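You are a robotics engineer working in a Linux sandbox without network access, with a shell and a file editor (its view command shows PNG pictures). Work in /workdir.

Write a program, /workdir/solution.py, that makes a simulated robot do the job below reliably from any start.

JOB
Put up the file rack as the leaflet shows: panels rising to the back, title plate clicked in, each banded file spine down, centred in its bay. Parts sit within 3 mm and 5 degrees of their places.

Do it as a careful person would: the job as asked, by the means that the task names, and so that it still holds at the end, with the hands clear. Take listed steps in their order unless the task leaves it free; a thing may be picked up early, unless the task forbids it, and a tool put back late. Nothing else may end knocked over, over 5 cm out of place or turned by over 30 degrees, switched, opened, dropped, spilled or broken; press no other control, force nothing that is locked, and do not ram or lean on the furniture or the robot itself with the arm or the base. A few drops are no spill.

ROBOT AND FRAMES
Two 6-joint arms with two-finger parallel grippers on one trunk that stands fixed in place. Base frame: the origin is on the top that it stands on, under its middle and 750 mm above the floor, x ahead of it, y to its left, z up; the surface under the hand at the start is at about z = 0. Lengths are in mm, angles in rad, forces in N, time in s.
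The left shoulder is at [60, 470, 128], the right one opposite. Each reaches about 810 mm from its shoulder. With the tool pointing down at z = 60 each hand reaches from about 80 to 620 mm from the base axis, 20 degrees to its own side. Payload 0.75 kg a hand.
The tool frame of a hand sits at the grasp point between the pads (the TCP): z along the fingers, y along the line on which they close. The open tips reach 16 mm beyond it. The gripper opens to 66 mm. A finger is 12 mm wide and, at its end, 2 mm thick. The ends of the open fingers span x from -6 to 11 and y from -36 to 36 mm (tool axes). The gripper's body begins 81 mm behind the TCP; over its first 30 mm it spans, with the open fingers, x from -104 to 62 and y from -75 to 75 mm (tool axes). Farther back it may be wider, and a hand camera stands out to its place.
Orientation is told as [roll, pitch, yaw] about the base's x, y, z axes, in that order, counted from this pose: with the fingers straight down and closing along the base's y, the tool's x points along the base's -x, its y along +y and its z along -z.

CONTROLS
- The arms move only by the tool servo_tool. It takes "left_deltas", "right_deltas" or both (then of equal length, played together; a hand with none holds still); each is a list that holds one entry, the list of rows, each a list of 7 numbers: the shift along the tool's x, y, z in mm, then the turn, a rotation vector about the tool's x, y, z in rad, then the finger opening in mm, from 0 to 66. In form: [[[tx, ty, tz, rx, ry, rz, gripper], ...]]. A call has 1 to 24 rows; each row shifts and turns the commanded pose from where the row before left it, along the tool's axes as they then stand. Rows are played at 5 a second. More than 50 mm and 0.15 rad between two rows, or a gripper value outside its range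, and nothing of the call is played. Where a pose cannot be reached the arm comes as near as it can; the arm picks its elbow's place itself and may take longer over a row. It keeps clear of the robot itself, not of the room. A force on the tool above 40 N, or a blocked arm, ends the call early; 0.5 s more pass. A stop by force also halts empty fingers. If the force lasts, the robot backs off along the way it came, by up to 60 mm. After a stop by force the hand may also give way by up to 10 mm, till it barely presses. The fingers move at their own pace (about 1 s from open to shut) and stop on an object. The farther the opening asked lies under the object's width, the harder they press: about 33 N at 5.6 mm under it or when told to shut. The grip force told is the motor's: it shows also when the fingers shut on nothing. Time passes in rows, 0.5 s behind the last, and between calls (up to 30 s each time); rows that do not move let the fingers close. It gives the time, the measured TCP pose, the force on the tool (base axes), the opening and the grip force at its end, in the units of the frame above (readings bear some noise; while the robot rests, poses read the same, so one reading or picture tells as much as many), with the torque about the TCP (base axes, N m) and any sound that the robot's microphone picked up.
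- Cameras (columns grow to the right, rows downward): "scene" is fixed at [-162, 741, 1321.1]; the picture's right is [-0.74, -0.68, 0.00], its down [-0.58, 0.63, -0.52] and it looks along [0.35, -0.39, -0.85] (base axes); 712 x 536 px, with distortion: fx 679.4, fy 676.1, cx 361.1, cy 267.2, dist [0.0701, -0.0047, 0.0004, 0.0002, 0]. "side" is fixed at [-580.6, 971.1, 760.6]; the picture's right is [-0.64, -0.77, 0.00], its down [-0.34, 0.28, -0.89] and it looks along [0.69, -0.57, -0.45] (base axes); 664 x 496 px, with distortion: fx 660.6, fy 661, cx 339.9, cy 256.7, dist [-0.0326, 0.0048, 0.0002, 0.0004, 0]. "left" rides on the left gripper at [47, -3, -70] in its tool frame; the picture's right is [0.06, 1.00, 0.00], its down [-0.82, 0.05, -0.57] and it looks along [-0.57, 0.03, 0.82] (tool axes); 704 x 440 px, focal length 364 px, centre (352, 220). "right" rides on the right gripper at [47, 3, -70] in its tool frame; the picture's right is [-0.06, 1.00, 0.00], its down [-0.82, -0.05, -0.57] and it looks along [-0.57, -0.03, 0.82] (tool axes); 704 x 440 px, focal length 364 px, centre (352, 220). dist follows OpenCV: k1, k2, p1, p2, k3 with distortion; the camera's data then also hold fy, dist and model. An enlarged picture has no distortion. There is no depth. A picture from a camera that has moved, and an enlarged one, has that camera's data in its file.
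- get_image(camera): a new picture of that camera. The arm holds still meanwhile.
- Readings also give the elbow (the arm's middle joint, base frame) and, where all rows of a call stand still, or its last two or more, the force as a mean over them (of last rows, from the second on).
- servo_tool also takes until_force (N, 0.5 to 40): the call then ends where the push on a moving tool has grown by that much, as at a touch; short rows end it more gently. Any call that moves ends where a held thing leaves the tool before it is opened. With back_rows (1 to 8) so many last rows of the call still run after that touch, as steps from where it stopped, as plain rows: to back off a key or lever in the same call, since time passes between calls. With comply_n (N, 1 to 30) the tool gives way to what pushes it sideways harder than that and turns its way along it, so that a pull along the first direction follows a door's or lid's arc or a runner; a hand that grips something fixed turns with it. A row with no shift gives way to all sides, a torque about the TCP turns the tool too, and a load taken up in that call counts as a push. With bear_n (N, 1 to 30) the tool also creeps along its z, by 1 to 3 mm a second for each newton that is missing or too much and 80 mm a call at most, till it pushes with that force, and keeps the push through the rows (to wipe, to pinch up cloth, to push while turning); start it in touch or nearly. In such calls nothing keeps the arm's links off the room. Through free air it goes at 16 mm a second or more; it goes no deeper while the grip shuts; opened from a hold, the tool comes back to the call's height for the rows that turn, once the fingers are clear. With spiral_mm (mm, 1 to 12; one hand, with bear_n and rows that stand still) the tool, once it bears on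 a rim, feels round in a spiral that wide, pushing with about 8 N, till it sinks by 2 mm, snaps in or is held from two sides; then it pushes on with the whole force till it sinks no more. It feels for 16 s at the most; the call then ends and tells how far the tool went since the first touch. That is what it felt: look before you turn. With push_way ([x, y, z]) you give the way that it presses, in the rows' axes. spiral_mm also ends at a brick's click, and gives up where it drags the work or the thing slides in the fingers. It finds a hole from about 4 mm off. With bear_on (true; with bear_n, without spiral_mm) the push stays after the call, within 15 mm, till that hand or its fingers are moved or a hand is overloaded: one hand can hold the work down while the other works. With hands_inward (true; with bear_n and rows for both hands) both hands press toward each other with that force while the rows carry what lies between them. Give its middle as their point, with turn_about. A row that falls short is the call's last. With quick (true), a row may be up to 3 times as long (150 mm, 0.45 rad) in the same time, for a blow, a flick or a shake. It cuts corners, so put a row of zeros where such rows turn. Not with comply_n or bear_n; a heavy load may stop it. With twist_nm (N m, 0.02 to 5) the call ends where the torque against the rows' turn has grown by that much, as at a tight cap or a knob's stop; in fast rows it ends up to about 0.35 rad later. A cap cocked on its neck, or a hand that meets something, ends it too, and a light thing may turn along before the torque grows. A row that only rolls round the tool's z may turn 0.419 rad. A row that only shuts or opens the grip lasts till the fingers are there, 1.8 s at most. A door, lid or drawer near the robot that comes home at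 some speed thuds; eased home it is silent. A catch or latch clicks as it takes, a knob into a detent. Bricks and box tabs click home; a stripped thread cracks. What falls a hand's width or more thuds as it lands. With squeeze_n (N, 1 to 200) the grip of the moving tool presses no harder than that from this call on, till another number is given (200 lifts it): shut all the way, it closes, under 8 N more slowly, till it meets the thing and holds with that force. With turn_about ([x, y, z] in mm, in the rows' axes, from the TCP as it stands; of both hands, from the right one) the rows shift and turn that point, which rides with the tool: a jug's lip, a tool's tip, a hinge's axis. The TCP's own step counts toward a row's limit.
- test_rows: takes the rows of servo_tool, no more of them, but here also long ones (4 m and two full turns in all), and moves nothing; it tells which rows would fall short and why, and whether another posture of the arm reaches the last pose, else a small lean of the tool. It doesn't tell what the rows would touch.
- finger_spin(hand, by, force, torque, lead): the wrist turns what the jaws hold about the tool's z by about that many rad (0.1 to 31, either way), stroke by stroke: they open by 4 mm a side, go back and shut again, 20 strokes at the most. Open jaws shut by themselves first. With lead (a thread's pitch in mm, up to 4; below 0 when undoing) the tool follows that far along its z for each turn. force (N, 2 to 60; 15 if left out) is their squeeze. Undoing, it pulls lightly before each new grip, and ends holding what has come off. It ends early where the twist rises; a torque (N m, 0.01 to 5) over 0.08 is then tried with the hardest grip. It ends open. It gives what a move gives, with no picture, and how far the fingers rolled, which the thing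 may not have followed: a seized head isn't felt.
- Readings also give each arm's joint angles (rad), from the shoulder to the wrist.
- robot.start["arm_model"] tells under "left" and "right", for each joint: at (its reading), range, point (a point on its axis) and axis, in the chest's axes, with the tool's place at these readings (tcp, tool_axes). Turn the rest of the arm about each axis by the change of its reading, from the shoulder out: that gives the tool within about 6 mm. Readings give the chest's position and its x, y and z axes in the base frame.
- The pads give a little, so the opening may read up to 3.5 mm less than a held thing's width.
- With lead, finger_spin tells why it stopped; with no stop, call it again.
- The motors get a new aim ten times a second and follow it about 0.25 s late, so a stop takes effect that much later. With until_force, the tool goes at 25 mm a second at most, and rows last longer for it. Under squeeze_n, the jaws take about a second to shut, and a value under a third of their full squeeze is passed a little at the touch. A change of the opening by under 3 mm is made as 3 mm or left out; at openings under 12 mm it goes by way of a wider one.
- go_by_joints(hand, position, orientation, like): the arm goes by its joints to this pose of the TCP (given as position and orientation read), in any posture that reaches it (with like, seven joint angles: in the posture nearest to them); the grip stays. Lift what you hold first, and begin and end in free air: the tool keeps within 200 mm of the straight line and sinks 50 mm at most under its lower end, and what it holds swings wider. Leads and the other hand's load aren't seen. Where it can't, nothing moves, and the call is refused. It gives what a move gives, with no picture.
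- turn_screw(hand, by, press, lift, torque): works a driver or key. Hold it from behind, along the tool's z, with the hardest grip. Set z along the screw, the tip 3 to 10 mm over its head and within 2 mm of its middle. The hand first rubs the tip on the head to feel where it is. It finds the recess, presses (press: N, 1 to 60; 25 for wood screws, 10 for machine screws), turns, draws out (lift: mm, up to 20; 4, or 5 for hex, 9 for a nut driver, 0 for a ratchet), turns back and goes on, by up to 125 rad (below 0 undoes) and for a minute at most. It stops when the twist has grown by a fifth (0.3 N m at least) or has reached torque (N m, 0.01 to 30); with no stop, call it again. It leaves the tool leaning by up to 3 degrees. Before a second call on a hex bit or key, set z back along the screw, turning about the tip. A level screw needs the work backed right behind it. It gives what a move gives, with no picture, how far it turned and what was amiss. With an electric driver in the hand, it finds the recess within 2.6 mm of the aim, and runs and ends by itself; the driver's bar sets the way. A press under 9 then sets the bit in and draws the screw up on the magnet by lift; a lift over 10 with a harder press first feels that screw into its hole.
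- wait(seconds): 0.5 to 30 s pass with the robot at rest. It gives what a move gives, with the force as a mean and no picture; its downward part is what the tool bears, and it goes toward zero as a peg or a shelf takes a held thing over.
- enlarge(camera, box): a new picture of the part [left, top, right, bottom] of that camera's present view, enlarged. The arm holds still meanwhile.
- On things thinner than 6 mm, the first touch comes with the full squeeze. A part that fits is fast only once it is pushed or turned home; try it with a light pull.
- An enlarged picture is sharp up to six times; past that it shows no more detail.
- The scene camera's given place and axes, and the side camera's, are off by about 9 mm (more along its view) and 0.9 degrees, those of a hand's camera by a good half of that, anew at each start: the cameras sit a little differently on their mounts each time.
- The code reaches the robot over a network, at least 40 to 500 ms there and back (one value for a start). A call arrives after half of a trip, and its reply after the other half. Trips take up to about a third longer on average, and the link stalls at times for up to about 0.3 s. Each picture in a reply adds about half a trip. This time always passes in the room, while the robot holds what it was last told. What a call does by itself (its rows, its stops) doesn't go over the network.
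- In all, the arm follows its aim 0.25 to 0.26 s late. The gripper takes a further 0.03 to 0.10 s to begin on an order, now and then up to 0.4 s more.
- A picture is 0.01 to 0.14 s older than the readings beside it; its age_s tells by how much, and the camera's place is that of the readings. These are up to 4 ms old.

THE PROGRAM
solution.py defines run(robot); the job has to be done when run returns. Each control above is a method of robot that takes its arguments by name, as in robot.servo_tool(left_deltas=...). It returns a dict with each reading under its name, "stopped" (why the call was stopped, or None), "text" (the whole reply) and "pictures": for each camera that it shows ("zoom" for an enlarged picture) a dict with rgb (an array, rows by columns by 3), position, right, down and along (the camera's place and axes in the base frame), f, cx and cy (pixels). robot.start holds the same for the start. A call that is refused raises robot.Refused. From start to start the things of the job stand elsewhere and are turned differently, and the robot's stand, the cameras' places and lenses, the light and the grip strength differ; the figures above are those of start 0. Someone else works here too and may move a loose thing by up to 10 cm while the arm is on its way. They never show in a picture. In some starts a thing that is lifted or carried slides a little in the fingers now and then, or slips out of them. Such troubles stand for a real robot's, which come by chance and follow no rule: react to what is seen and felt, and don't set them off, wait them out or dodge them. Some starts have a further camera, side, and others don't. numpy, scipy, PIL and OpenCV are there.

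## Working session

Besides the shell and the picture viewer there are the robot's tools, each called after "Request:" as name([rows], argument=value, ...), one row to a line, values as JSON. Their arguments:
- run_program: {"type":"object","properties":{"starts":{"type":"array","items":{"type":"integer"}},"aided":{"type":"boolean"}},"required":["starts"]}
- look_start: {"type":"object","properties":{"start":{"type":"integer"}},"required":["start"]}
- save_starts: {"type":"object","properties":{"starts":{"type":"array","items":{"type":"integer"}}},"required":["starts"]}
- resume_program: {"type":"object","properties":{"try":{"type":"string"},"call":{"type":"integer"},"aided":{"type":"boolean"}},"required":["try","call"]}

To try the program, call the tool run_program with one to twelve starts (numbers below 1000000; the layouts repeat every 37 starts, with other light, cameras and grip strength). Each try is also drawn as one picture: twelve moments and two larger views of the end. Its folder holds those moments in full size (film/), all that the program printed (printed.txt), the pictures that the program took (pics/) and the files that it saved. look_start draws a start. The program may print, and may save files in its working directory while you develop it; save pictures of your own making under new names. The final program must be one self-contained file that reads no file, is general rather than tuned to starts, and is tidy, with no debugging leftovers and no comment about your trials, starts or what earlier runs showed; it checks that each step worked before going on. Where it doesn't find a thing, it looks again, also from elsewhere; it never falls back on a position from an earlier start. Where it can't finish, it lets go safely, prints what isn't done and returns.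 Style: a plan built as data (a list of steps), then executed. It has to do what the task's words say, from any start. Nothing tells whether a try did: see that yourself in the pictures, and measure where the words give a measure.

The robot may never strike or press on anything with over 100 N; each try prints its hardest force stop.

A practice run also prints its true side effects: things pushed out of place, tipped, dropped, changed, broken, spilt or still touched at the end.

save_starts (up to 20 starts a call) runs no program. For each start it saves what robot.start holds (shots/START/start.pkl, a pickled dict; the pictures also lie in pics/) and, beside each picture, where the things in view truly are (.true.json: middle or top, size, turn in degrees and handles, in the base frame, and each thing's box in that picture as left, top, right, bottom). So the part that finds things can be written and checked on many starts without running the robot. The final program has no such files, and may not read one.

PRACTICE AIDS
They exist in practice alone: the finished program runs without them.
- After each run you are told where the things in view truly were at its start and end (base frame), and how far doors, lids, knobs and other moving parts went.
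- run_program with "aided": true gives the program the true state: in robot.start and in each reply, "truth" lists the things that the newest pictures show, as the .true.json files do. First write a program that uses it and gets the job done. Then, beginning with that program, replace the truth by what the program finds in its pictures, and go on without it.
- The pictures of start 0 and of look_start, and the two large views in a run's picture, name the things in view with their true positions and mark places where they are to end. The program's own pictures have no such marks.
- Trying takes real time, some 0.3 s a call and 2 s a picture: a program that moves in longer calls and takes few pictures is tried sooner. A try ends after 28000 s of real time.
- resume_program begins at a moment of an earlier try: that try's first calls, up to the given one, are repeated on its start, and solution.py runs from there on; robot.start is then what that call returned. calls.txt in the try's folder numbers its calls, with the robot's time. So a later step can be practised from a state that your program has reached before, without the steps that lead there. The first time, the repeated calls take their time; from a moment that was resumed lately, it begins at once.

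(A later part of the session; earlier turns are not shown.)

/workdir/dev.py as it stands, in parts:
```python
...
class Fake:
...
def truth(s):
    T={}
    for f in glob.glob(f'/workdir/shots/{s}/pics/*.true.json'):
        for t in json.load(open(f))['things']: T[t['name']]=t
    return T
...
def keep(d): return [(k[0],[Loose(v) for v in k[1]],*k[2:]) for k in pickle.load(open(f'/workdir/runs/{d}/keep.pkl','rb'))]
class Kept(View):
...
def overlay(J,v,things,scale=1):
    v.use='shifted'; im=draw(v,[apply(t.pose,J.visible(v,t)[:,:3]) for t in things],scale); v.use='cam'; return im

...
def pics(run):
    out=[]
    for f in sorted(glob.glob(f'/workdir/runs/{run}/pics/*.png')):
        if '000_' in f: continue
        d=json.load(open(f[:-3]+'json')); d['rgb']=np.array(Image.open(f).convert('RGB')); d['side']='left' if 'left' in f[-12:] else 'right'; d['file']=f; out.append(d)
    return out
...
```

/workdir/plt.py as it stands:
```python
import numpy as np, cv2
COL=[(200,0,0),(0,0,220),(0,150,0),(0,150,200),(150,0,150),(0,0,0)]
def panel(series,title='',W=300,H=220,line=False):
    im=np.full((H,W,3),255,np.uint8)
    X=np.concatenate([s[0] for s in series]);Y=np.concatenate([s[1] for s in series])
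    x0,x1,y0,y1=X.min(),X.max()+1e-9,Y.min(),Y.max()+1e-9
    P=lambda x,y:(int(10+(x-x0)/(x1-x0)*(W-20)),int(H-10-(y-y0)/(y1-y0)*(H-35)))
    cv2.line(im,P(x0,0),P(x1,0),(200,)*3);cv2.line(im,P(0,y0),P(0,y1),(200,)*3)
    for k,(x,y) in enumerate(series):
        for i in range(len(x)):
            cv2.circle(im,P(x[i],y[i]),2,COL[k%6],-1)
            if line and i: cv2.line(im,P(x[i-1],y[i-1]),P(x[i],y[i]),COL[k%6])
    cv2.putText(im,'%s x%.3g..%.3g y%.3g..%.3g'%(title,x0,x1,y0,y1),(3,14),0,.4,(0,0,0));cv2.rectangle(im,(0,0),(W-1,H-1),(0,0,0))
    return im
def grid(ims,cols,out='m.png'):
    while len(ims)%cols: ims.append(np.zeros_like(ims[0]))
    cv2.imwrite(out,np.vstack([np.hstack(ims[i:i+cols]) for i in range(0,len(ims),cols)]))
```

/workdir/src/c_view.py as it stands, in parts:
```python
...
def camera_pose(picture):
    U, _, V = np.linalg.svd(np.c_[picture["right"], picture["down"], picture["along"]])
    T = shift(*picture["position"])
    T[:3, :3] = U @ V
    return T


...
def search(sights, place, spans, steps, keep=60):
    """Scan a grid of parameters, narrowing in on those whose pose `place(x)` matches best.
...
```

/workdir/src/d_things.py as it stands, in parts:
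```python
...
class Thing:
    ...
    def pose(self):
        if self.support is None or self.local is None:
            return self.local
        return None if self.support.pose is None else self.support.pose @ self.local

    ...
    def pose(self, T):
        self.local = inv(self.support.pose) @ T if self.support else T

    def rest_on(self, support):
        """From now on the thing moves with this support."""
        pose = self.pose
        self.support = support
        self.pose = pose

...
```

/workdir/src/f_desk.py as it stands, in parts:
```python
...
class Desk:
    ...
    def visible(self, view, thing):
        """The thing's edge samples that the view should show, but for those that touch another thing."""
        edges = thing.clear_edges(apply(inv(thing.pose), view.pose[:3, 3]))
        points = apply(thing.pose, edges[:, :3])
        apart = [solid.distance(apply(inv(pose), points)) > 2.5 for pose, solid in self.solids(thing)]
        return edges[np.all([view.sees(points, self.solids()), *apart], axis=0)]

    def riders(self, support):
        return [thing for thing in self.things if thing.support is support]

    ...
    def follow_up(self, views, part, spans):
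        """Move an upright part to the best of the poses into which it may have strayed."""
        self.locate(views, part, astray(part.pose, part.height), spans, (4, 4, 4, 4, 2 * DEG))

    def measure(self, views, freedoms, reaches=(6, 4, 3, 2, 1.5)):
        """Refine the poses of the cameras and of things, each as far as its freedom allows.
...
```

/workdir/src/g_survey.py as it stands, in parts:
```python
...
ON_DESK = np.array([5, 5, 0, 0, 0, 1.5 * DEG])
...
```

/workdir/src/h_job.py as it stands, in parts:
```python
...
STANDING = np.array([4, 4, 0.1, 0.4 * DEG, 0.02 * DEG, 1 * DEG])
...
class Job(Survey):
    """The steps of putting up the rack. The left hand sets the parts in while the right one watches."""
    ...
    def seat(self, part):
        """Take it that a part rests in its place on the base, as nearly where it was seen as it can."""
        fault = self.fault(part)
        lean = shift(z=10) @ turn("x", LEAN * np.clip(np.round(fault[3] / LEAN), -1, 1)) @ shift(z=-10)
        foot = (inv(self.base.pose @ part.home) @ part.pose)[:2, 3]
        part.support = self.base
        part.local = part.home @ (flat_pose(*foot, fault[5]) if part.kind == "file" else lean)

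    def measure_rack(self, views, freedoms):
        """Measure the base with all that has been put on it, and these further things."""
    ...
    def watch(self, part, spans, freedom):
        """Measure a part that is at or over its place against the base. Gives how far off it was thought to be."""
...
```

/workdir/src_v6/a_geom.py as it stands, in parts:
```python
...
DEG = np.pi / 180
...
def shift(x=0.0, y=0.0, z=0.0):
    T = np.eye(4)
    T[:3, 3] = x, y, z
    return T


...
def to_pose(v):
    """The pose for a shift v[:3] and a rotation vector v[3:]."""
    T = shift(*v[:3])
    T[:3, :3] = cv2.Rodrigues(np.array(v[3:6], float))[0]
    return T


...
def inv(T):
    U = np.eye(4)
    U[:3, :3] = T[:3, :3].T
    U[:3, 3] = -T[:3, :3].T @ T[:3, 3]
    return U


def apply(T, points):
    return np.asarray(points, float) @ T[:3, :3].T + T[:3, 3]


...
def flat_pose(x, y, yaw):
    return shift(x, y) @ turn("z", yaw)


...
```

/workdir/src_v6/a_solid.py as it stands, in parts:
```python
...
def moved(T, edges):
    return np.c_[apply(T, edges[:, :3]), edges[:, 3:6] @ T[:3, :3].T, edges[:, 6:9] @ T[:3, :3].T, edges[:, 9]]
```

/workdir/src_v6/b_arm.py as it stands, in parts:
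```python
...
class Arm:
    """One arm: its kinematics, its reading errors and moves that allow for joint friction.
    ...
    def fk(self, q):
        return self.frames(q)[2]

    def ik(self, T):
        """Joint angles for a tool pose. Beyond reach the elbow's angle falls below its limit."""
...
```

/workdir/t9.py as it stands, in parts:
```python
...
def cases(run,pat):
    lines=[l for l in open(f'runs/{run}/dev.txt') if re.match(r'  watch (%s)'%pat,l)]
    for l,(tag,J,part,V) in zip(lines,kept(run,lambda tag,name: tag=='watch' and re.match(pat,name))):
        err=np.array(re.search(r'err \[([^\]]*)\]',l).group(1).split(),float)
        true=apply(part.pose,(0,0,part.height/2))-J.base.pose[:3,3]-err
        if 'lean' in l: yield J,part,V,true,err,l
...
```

```bash
cd /workdir; cat > bench.py <<'E'
"""cases of watch() rebuilt with the raw camera poses"""
from dev import *
import dev,sys,hashlib
dev.NOTE=lambda *a:0
def build(run):
    f=f'runs/{run}/cases.pkl'
    if os.path.exists(f): return pickle.load(open(f,'rb'))
    S=pickle.load(open(f'runs/{run}/states.pkl','rb')); st=pickle.loads(S[max(S)])
    rb=Fake(0); rb.start=dict(st['start']); rb.start['pictures']={k:{**p,'rgb':np.zeros(p['rgb'],np.uint8)} for k,p in st['start']['pictures'].items()}
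    A={s:Arm(rb,s) for s in('left','right')}
    for s,a in A.items(): a.offset,a.mount,a.told_mount=[st['arms'][s][k] for k in('offset','mount','told_mount')]
    H={hashlib.md5(d['rgb'].tobytes()).digest():{k:v for k,v in d.items() if k!='rgb'} for d in pics(run)}
    K=pickle.load(open(f'runs/{run}/keep.pkl','rb')); lines=[l for l in open(f'runs/{run}/dev.txt') if l.startswith('  watch')]
    out=[]; it=iter(lines)
    for i,(tag,V,name,poses) in enumerate(K):
        if tag!='watch': continue
        l=next(it); a=A['right']
        for v in V:
            d=H[hashlib.md5(v['rgb'].tobytes()).digest()]
            v['cam']=v['shifted']=a.fk(a.ik(camera_pose(d)@inv(a.told_mount))+a.offset)@a.mount
        out.append((l,V,name,poses,K[i-1][3],K[i-1][0]))
    pickle.dump(out,open(f,'wb')); return out
def load(run,pat):
    post=None; final={}
    for l,V,name,poses,prev,ptag in build(run):
        if ptag.lower()=='post': post=prev['base']
        J=Job(Fake(0)); by={t.name:t for t in J.things}; part=by[name]
        err=np.array(re.search(r'err \[([^\]]*)\]',l).group(1).split(),float)
        for t in J.things: t.support=None; t.pose=poses.get(t.name)
        for t in J.things:
            if poses.get('on '+t.name) and t.pose is not None: t.rest_on(by[poses['on '+t.name]])
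        true=apply(part.pose,(0,0,part.height/2))-J.base.pose[:3,3]-err
        part.pose=shift(*-err)@part.pose
        if part.kind=='file' and 'lean' in l:
            final[name]=inv(J.base.pose)@part.pose
        for n,T in final.items():
            if n!=name and by[n].support is J.base: by[n].local=T; J.seat(by[n])
        loc=inv(J.base.pose)@part.pose
        J.base.pose=post; part.pose=post@loc
        if re.match(pat,name) and int(re.search(r' t(\d+)',l).group(1))<12:
            V=[Kept(v) for v in V]; J.views_of=lambda p,V=V:V
            yield J,part,V,true,err,l
def error(J,part,true): return apply(part.pose,(0,0,part.height/2))-J.base.pose[:3,3]-true
RUNS=['028_start%d'%s for s in (38,55,57,101,102,103,104,105)]
if __name__=='__main__':
    for r in RUNS: print(r,len(build(r)))
E
time python bench.py
```

```text
028_start38 34
028_start55 37
028_start57 33
028_start101 45
028_start102 44
028_start103 32
028_start104 5
028_start105 55
real	0m18.648s
user	0m15.993s
sys	0m1.792s
```

```bash
cd /workdir; cat > t12.py <<'E'
from bench import *
rng=np.random.default_rng(0)
def rack(J,part): return [p for p in J.riders(J.base) if p is not part]
def pre_base(J,V,part): J.measure(V,{J.base:ON_DESK})
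def pre_rack(J,V,part,reaches=(6,4,3,2,1.5)): J.measure(V,{J.base:ON_DESK,**dict.fromkeys(rack(J,part),np.zeros(6))},reaches)
def pre_search(J,V,part):
    for stand in sorted({tuple(v.angles.round(3)) for v in V}):
        W=[v for v in V if tuple(v.angles.round(3))==stand]
        S=[(v,np.vstack([moved(t.pose,J.visible(v,t)) for t in [J.base,*rack(J,part)]])) for v in W]
        C=W[0].pose
        def place(rows): return np.array([C@to_pose([0,0,0,r[0]/350,r[1]/350,r[2]/150])@inv(C) for r in rows])
        f,s=search(S,place,(8,8,2),(2,2,2),20)
        for v in W: v.error=v.error@inv(inv(C)@place(f[:1])[0]@C)
        OFF.append(f[0])
    pre_rack(J,V,part,(3,2,1.5))
OFF=[]
VAR={'base':pre_base,'rack':pre_rack,'search':pre_search}
if __name__=='__main__':
  R={k:[] for k in VAR}
  for run in RUNS[int(sys.argv[1])::2]:
    for k,(J,part,V,true,e0,l) in enumerate(load(run,'yellow|purple|orange|blue')):
        if 'lean' not in l or k%2: continue
        saved=[(t,t.local) for t in J.things]; row=[]; d=flat_pose(rng.normal()*1.5,rng.normal()*1.5,rng.normal()*.4*DEG)
        for name,pre in VAR.items():
            for t,x in saved: t.local=x
            for v in V: v.error=np.eye(4)
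            part.pose=part.pose@d; J.seat(part); t0=time.time()
            pre(J,V,part); J.follow_up(V,part,(8,0,4,0,0)); r=J.measure_rack(V,{part:STANDING})
            e=error(J,part,true); R[name].append(e); row.append('%12s %.2f/%.2f %.1fs'%(e[:2].round(1),r[J.base],r[part],time.time()-t0))
        print(run[9:],part.name[:3],'%12s'%e0[:2],re.search(r'sh \S+',l).group(0),' | '.join(row),*OFF[-2:],flush=True)
  for k,E in R.items(): E=np.array(E); print(k,np.sqrt((E**2).mean(0)),abs(E).max(0))
E
export OMP_NUM_THREADS=1 OPENBLAS_NUM_THREADS=1; (python t12.py 0 > o0.txt 2>&1 & python t12.py 1 > o1.txt 2>&1; wait); cat o0.txt o1.txt
```

```text
38 yel    [1.1 0.5] sh 0.91/0.94    [1.2 0.6] 0.91/0.93 1.1s |    [1.1 0.6] 0.91/0.94 1.3s |    [1.1 0.4] 0.91/0.95 1.2s [-1.  0. -1.] [-1.  0. -1.]
38 pur    [0.9 0.2] sh 0.91/0.97    [0.9 0.2] 0.91/0.97 1.1s |    [0.9 0.2] 0.93/0.97 1.3s |    [1.1 0.3] 0.94/0.98 1.3s [ 0. -1.  3.] [-2.  0.  0.]
38 pur    [0.7 0.1] sh 0.95/0.99    [0.7 0.1] 0.94/0.99 1.1s |    [0.7 0.1] 0.95/0.99 1.3s |    [0.8 0.3] 0.95/0.99 1.4s [-2. -2.  0.] [-2. -2.  0.]
38 ora  [ 0.8 -0.6] sh 0.99/0.95  [ 0.8 -0.6] 0.99/0.95 1.1s |  [ 0.8 -0.6] 0.99/0.95 1.2s |  [ 0.9 -0.6] 1.00/0.95 1.3s [-1. -1. -1.] [-1. -1. -1.]
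38 blu  [ 1.3 -0.6] sh 0.99/0.97  [ 1.2 -0.5] 0.99/0.97 1.0s |  [ 1.3 -0.5] 0.99/0.97 1.1s |  [ 1.4 -0.7] 0.99/0.98 1.2s [-2.  0.  0.] [-2.  0.  0.]
38 blu    [3.2 0.8] sh 0.72/0.68  [-0.9  1.2] 0.97/0.89 1.0s |    [0.2 0. ] 0.96/0.91 1.0s |  [-0.6  1.1] 0.98/0.89 1.1s [-1. -2.  2.] [-1. -1.  1.]
38 blu  [ 0.8 -0. ] sh 0.96/0.98  [ 0.7 -0.1] 0.96/0.98 1.0s |  [ 0.8 -0.2] 0.96/0.98 1.0s |  [ 1.1 -0.3] 0.99/0.99 1.1s [-2. -1.  1.] [-2. -1. -1.]
57 yel    [0.9 0.1] sh 0.95/0.99    [0.9 0.2] 0.95/1.00 1.2s |    [0.7 0.2] 0.96/1.00 1.5s |    [0.7 0.3] 0.95/1.00 1.4s [-1.  0.  0.] [-1.  0.  0.]
57 pur    [0.6 0.3] sh 0.96/1.00    [0.6 0.4] 0.97/1.00 1.1s |    [0.6 0.3] 0.96/0.99 1.2s |    [0.6 0.5] 0.97/0.99 1.2s [ 0. -1.  1.] [-1. -1.  0.]
57 ora  [ 1.2 -0.2] sh 0.96/0.97  [ 1.2 -0.2] 0.96/0.97 1.0s |  [ 1.2 -0.2] 0.95/0.95 1.2s |  [ 1.3 -0.1] 0.96/0.96 1.2s [-1. -1. -1.] [-1. -1.  1.]
57 ora  [ 1.3 -0.2] sh 0.94/0.99  [ 1.2 -0.4] 0.95/0.98 1.0s |  [ 1.2 -0.3] 0.95/0.98 1.1s |  [ 1.3 -0.3] 0.95/0.97 1.2s [-1. -1. -1.] [-1. -1. -1.]
57 blu  [ 1.5 -0.1] sh 0.97/0.98  [ 1.5 -0.1] 0.97/0.98 0.9s |  [ 1.4 -0.1] 0.97/0.98 1.0s |  [ 1.5 -0. ] 0.97/0.98 1.1s [-2.  1. -1.] [-2.  1. -1.]
57 blu    [1.1 0.5] sh 0.96/0.99    [1.1 0.5] 0.97/0.99 0.9s |    [1.  0.5] 0.97/0.99 1.0s |    [1.  0.5] 0.98/0.99 1.1s [-1. -1. -1.] [-2.  1. -1.]
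102 yel  [ 2.5 -0.2] sh 0.90/0.91  [ 2.  -0.3] 0.82/0.87 1.1s |  [ 2.6 -0.2] 0.89/0.93 1.2s |    [0.9 0.3] 1.00/0.99 1.2s [-2.  0.  0.] [-1.  0.  1.]
102 yel    [3.3 0. ] sh 0.89/0.97    [3.1 0.1] 0.90/0.97 1.0s |    [2.9 0. ] 0.90/0.96 1.2s |    [2.9 4.2] 0.97/0.76 1.2s [-4. -2.  0.] [-1.  0.  1.]
102 yel  [ 4.3 -0.4] sh 0.72/0.89  [ 0.5 -5.9] 0.85/0.74 1.1s |  [ 0.1 -0.5] 0.86/0.88 1.2s |  [ 0.7 -0.4] 1.00/0.98 1.3s [-3. -1. -1.] [-3.  0. -2.]
102 pur  [ 2.5 -0.7] sh 0.82/0.76  [ 2.2 -0.6] 0.87/0.82 1.2s |  [ 2.6 -0.4] 0.85/0.87 1.5s |  [ 0.6 -0.3] 0.99/0.98 1.4s [-4. -2.  1.] [-3. -1. -1.]
102 ora  [ 4.8 -1.1] sh 0.91/0.83  [ 4.5 -1.2] 0.89/0.85 1.1s |  [ 4.5 -1.3] 0.90/0.83 1.3s |  [ 3.2 -1. ] 1.00/0.86 1.4s [-4. -1. -1.] [-4. -1. -1.]
102 ora  [ 2.7 -0.1] sh 0.88/0.77  [ 2.7 -0.1] 0.88/0.77 1.0s |    [3.6 0. ] 0.86/0.89 1.1s |  [ 1.2 -0.1] 0.99/0.99 1.2s [-4. -1. -1.] [-2.  0.  0.]
102 ora  [ 2.9 -0.7] sh 0.86/0.81  [ 0.1 -0.4] 0.79/0.88 1.1s |    [4.8 3.2] 0.85/0.69 1.3s |  [-1.9 -0.4] 0.98/0.76 1.2s [-2.  1. -1.] [-3. -1. -1.]
102 ora  [ 3.4 -0.3] sh 0.86/0.78  [ 3.  -0.2] 0.87/0.75 1.0s |  [ 7.  -0.1] 0.90/0.87 1.1s |  [ 1.6 -0.1] 0.99/0.99 1.2s [-2.  1. -1.] [-3.  0. -2.]
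102 blu  [ 5.8 -0.7] sh 0.78/0.87  [ 6.  -0.8] 0.82/0.86 1.1s |  [ 0.4 -0.9] 0.83/0.84 1.1s |  [ 1.2 -1.1] 0.98/0.98 1.2s [-1. -1.  1.] [-8.  2. -1.]
base [2.18 1.37 0.89] [5.95 5.94 3.5 ]
rack [2.52 0.81 0.89] [6.95 3.15 3.51]
search [1.41 1.04 0.89] [3.15 4.24 3.5 ]
55 yel    [1.3 0.5] sh 0.97/0.99    [1.3 0.6] 0.97/0.99 1.1s |    [1.3 0.7] 0.98/0.99 1.2s |    [1.3 0.8] 0.98/0.99 1.2s [-1. -1.  0.] [-1. -2.  0.]
55 yel      [1. 1.] sh 0.96/0.99    [1.1 1. ] 0.96/0.99 1.1s |    [0.9 1.1] 0.96/0.99 1.3s |    [0.9 1.2] 0.96/1.00 1.4s [-1. -2.  0.] [-1. -2.  0.]
55 pur    [0.7 0.8] sh 0.97/1.00    [0.7 0.9] 0.96/1.00 1.0s |    [0.7 1. ] 0.96/1.00 1.2s |    [0.8 1.1] 0.97/1.00 1.3s [ 0. -2.  2.] [-1. -2.  0.]
55 ora    [0.5 0.6] sh 0.99/0.99    [0.5 0.7] 0.99/1.00 1.1s |    [0.5 0.8] 0.99/1.00 1.2s |    [0.6 0.6] 0.99/1.00 1.3s [-1. -1. -2.] [-1. -2. -1.]
55 ora  [ 1.2 -0.1] sh 0.99/1.00  [ 1.2 -0.1] 0.98/0.98 1.1s |  [ 1.2 -0. ] 0.98/1.00 1.3s |  [ 1.3 -0.2] 0.98/1.00 1.4s [-1. -1. -2.] [-1. -1. -2.]
55 ora    [0.2 0.4] sh 0.96/0.98    [0.3 0.5] 0.97/0.97 1.1s |    [0.3 0.4] 0.98/0.99 1.2s |    [0.3 0.4] 0.98/0.99 1.3s [-1. -1. -1.] [-1. -1. -2.]
55 blu    [0.1 0.5] sh 0.95/0.99    [0.2 0.5] 0.91/1.00 1.0s |    [0.3 0.6] 0.94/1.00 1.1s |    [0.7 0.4] 0.98/1.00 1.2s [-1. -1. -1.] [-1. -2.  0.]
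101 yel  [ 1.7 -0.1] sh 0.95/0.90  [ 3.4 -0. ] 0.84/0.81 1.2s |  [ 1.7 -0.4] 0.81/0.80 1.3s |  [ 1.8 -0.3] 0.95/0.92 1.4s [-2.  0. -2.] [-3. -1. -1.]
101 pur  [ 0.4 -0.1] sh 0.96/0.98  [ 0.4 -0.1] 0.96/0.99 1.2s |  [ 0.5 -0.3] 0.96/0.96 1.3s |  [ 0.7 -0.2] 0.96/0.99 1.3s [-3. -1.  0.] [-2. -1.  0.]
101 ora    [1.5 0. ] sh 0.97/0.97  [ 1.3 -0. ] 0.97/0.95 1.0s |  [ 1.7 -0.1] 0.86/0.78 1.1s |  [ 1.7 -0. ] 0.98/0.97 1.2s [-3.  0. -1.] [-4.  0. -2.]
101 ora    [3.4 1.8] sh 0.73/0.87    [1.8 4.6] 0.80/0.73 1.0s |    [0.2 0.6] 0.82/0.88 1.1s |    [0.8 0.4] 0.94/0.97 1.2s [-3.  0. -1.] [-3.  0. -1.]
101 ora  [ 0.7 -0.5] sh 0.98/0.97  [ 0.7 -0.5] 0.98/0.92 1.0s |  [ 0.6 -0.4] 0.88/0.70 1.1s |  [ 1.  -0.4] 0.99/0.99 1.2s [-3.  0. -1.] [-3.  0. -1.]
101 blu  [-0.8  0.4] sh 0.66/0.88  [-0.4  0.8] 0.65/0.93 0.9s |  [-0.7  1.2] 0.73/0.93 1.0s |    [0.9 0.4] 0.95/0.96 1.1s [-4.  0. -2.] [-3. -1. -1.]
101 blu    [0.9 0.9] sh 0.70/0.94  [ 3.5 -1.2] 0.71/0.86 1.0s |    [1.1 0.6] 0.76/0.91 1.1s |    [1.2 0.3] 0.95/0.97 1.2s [-3.  0.  0.] [-3.  0.  0.]
101 blu    [2.9 2. ] sh 0.65/0.90  [-1.3  1. ] 0.96/0.86 1.1s |  [ 0.6 -0.4] 0.96/0.96 1.1s |  [ 1.  -0.1] 0.96/1.00 1.2s [-1.  0.  0.] [-3.  1. -2.]
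103 yel  [ 0.3 -1.5] sh 0.96/0.99  [ 0.3 -1.5] 0.96/0.96 1.2s |  [ 0.4 -1.5] 0.96/0.96 1.4s |  [ 0.4 -1.4] 0.96/0.96 1.3s [0. 0. 1.] [0. 0. 1.]
103 pur  [ 0.1 -1.3] sh 0.97/0.95  [ 0.1 -1.3] 0.96/0.98 1.2s |  [ 0.1 -1.2] 0.97/0.99 1.3s |  [ 0.1 -1.2] 0.97/0.99 1.3s [-1.  0.  0.] [-1.  0.  0.]
103 pur  [ 0.3 -1.5] sh 0.95/0.85  [ 0.3 -1.5] 0.95/0.85 1.1s |  [ 0.3 -1.5] 0.95/0.88 1.2s |  [ 0.4 -1.5] 0.95/0.86 1.3s [-1.  0.  0.] [-1.  0.  0.]
103 ora  [ 0.6 -0.3] sh 0.95/1.00  [ 0.6 -0.3] 0.95/0.99 1.0s |  [ 0.7 -0.2] 0.95/1.00 1.2s |  [ 0.8 -0.3] 0.95/1.00 1.3s [-1.  0. -1.] [-1.  0. -1.]
103 blu    [0.6 0.9] sh 0.94/1.00    [0.7 0.9] 0.94/1.00 1.0s |    [0.1 1.1] 0.94/0.96 1.1s |    [0.3 1.2] 0.94/0.96 1.2s [-2.  0.  0.] [-2.  1.  0.]
105 yel    [0.7 0.2] sh 0.90/0.99  [ 0.4 -0.1] 0.87/0.92 1.2s |  [ 5.9 -1.2] 0.85/0.80 1.4s |    [0.7 0.3] 0.88/0.99 1.4s [-3. -1. -1.] [-3. -1.  0.]
105 pur  [ 1.4 -0.2] sh 0.91/1.00  [ 1.4 -0.2] 0.91/1.00 1.2s |  [ 0.5 -0.4] 0.88/0.88 1.2s |  [ 1.2 -0.1] 0.92/1.00 1.2s [-1.  0.  0.] [-3. -1.  0.]
105 ora    [1.1 0.1] sh 0.88/0.99  [ 0.1 -0. ] 0.85/0.87 1.0s |    [0.4 0. ] 0.77/0.87 1.1s |    [1.  0.1] 0.87/0.99 1.2s [-1. -1.  1.] [-3. -1. -1.]
105 ora  [ 3.4 -0.1] sh 0.83/0.81  [ 1.8 -0.1] 0.88/1.00 1.0s |  [ 3.6 -0.2] 0.87/0.86 1.1s |  [ 1.6 -0.1] 0.89/1.00 1.2s [-3. -1. -1.] [-1. -1.  1.]
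105 ora    [3.3 0.7] sh 0.87/0.89    [1.2 0.5] 0.88/0.96 1.1s |    [1.1 0.5] 0.77/0.94 1.2s |    [1.5 0.6] 0.89/1.00 1.3s [-3. -1. -1.] [-3. -1. -1.]
105 ora    [3.7 0.7] sh 0.86/0.90    [2.8 0.5] 0.86/0.83 1.1s |    [1.4 0.5] 0.86/0.93 1.2s |    [1.6 0.5] 0.88/1.00 1.3s [-3. -1. -1.] [-3.  0. -2.]
105 blu  [ 1.  -3.1] sh 0.91/0.76  [ 2.4 -3.6] 0.91/0.81 1.0s |  [ 2.1 -0.2] 0.89/1.00 1.1s |  [-1.5 -9.1] 0.89/0.80 1.2s [ 0. -1. -3.] [-1. -2. -1.]
105 blu  [ 3.8 -1.4] sh 0.92/0.95  [ 4.1 -1.6] 0.92/0.93 1.0s |  [ 6.1 -1.1] 0.85/0.89 1.1s |  [ 3.9 -1.5] 0.92/0.94 1.1s [-2.  1. -1.] [-3.  0. -2.]
105 blu  [ 3.3 -1.2] sh 0.71/0.96  [ 5.9 -2.6] 0.89/0.94 1.0s |  [ 7.3 -2.2] 0.76/0.85 1.0s |    [ 6. -2.] 0.86/0.94 1.2s [-2.  0.  0.] [-3.  0. -2.]
105 blu  [11.3 -1.9] sh 0.68/0.91  [ 9.5 -3.2] 0.82/0.88 1.0s |  [ 7.8 -2.7] 0.82/0.81 1.1s |  [ 9.8 -3.6] 0.91/0.84 1.1s [-3. -1. -1.] [-3. -1. -1.]
base [2.58 1.5  3.77] [ 9.45  4.59 20.49]
rack [2.72 0.99 3.78] [ 7.78  2.69 20.51]
search [2.43 1.95 3.78] [ 9.79  9.11 20.51]
```

```bash
cd /workdir; python - <<'E'
from bench import *
print({k:v for k,v in truth(0).items() if 'banded' in k and 'yellow' in k})
ims=[]
for run,pat,k in (('028_start57','blue',2),('028_start105','blue',5)):
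    L=[c for c in load(run,pat)]
    J,part,V,true,e0,l=L[k]; print(l)
    import t12
    t12.pre_search(J,V,part)
    ims+=[overlay(J,v,[part,J.base],1.2) for v in V]
grid(ims,2)
E
sed -n '/put in the blue/,$p' runs/028_start105/dev.txt | grep -v '#' | cut -c1-190 | head -50
```

```text
{'yellow banded file': {'name': 'yellow banded file', 'centre': [363.0, -68.0, 126.0], 'size': [18.0, 360.0, 235.0], 'yaw': -80.0, 'tilt': 0, 'foot_top_z': [8.0, 243.0]}}
  watch blue f sh 0.97/1.00 err [ 1.1  0.5 -0.5] t1 lean 00000 fault [-0.88 -0.13  0.03] [-0.17 -0.   -0.05]

  watch blue f sh 0.90/0.87 err [ 1.  -3.2 -0.5] t0 lean 00000 fault [-1.21 -2.96 -0.01] [0.38 0.   0.24]

== put in the blue file 0 567 986.1 105
  hover [0.96] blue f sh 0.00/0.96 err [ 4.5 -1.1  0.6] t0
  post base sh 0.97/0.97 err [-4.3  1.1]
  watch blue f sh 0.90/0.87 err [ 4.6 -0.8  2.9] t1 fault [17.22 -0.62 34.43] [0.33 0.5  0.56]
    down [-2.5  -1.43  1.82] [-0.41  0.66  0.26]
  watch blue f sh 0.64/0.93 err [ 6.1  1.  -0.5] t0 lean 00000 fault [ 0.01 -2.09  0.  ] [ 0.06  0.   -0.42]
Could not put in the blue file: the blue file or the base is not where it should be.
== put in the blue file 1 596 1032.8 108
  post base sh 0.58/0.58 err [-2.7  3.9]
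  POST base sh 0.96/0.96 err [-0.9  4.4]
  watch blue f sh 0.81/0.88 err [ 1.1 -1.1  3.3] t0 fault [-0.89  2.86 42.81] [0.35 0.22 0.09]
    down [-2.78 -0.1   3.58] [-0.77  1.1  -0.12]
  watch blue f sh 0.92/0.93 err [ 0.8 -3.3 -0.5] t1 lean 00000 fault [-3.3   0.17 -0.04] [ 0.09  0.   -0.01]
    down [-2.22 -0.    0.16] [-0.22  0.39 -0.03]
  watch blue f sh 0.91/0.76 err [ 1.  -3.1 -0.5] t2 lean 00000 fault [-1.03  0.01 -0.02] [ 0.17 -0.    0.12]
  watch blue f sh 0.90/0.87 err [ 1.  -3.2 -0.5] t0 lean 00000 fault [-1.21 -2.96 -0.01] [0.38 0.   0.24]
Could not put in the blue file: the blue file does not stand in the middle of its bay.
== put in the blue file 2 632 1072.6 114
  post base sh 0.68/0.68 err [-2.4  2.6]
  POST base sh 0.91/0.91 err [-2.5  1.1]
  watch blue f sh 0.91/0.98 err [ 1.  -0.   0.3] t0 fault [ 2.   -3.    0.82] [ 0.38  0.1  -0.39]
  post base sh 0.98/0.98 err [-3.6  0.8]
  watch blue f sh 0.84/0.86 err [ 4.3 -0.4  3.5] t0 fault [ 3.39 -6.29 25.04] [-0.19 -0.26  0.76]
    down [-2.63 -1.14  4.56] [-0.62  1.2   0.26]
  watch blue f sh 0.92/0.95 err [ 3.8 -1.4 -0.6] t0 lean 00000 fault [-1.36  0.15 -0.05] [0.81 0.01 0.48]
    down [-0.49 -0.59 -0.18] [-0.06  0.17  0.1 ]
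  watch blue f sh 0.88/0.94 err [ 5.4 -1.1 -0.5] t1 lean 00000 fault [-0.12 -1.41  0.02] [-0.06  0.    0.36]
    down [-1.7  -0.5   0.21] [-0.12  0.48 -0.02]
  watch blue f sh 0.71/0.96 err [ 3.3 -1.2 -0.5] t0 lean 00000 fault [-0.43  1.67  0.01] [-0.39  0.   -0.07]
  watch blue f sh 0.84/0.86 err [ 9.5 -1.6 -0.5] t0 lean 00000 fault [-1.71 -4.52 -0.02] [0.07 0.   0.21]
Could not put in the blue file: the blue file does not stand in the middle of its bay.
== put in the blue file 3 688 1144.4 122
  post base sh 0.52/0.52 err [-4.8  0.6]
  POST base sh 0.80/0.80 err [-1.8  0.4]
  watch blue f sh 0.90/0.95 err [ 4.9 -0.6 -2.3] t0 fault [-0.49  0.07 -1.79] [ 0.57  0.03 -0.39]
  post base sh 0.98/0.98 err [-3.6  0.8]
  watch blue f sh 0.80/0.83 err [  5.2   0.1 -22.1] t1 fault [ 1.02 -2.16  0.4 ] [ 1.07 -0.   -0.58]
  watch blue f sh 0.84/0.76 err [  2.7   0.3 -32.7] t0 fault [0.17 3.27 5.82] [ 0.45 -0.46 -0.26]
    down [ 0.13 -0.81 -4.55] [-0.08  0.03 -0.16]
  watch blue f sh 0.81/0.80 err [  7.1  -1.7 -26.5] t0 lean 00000 fault [-0.86 -4.15 -0.  ] [0.07 0.   0.64]
    down [-0.31  0.01 -6.1 ] [ 0.19  0.12 -0.08]
  watch blue f sh 0.68/0.91 err [ 11.3  -1.9 -20.5] t0 lean 00000 fault [ 0.01 -4.32 -0.  ] [0.13 0.   0.41]
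Could not put in the blue file: the blue file or the base is not where it should be.
Not done: put in the blue file; clear the hands
```

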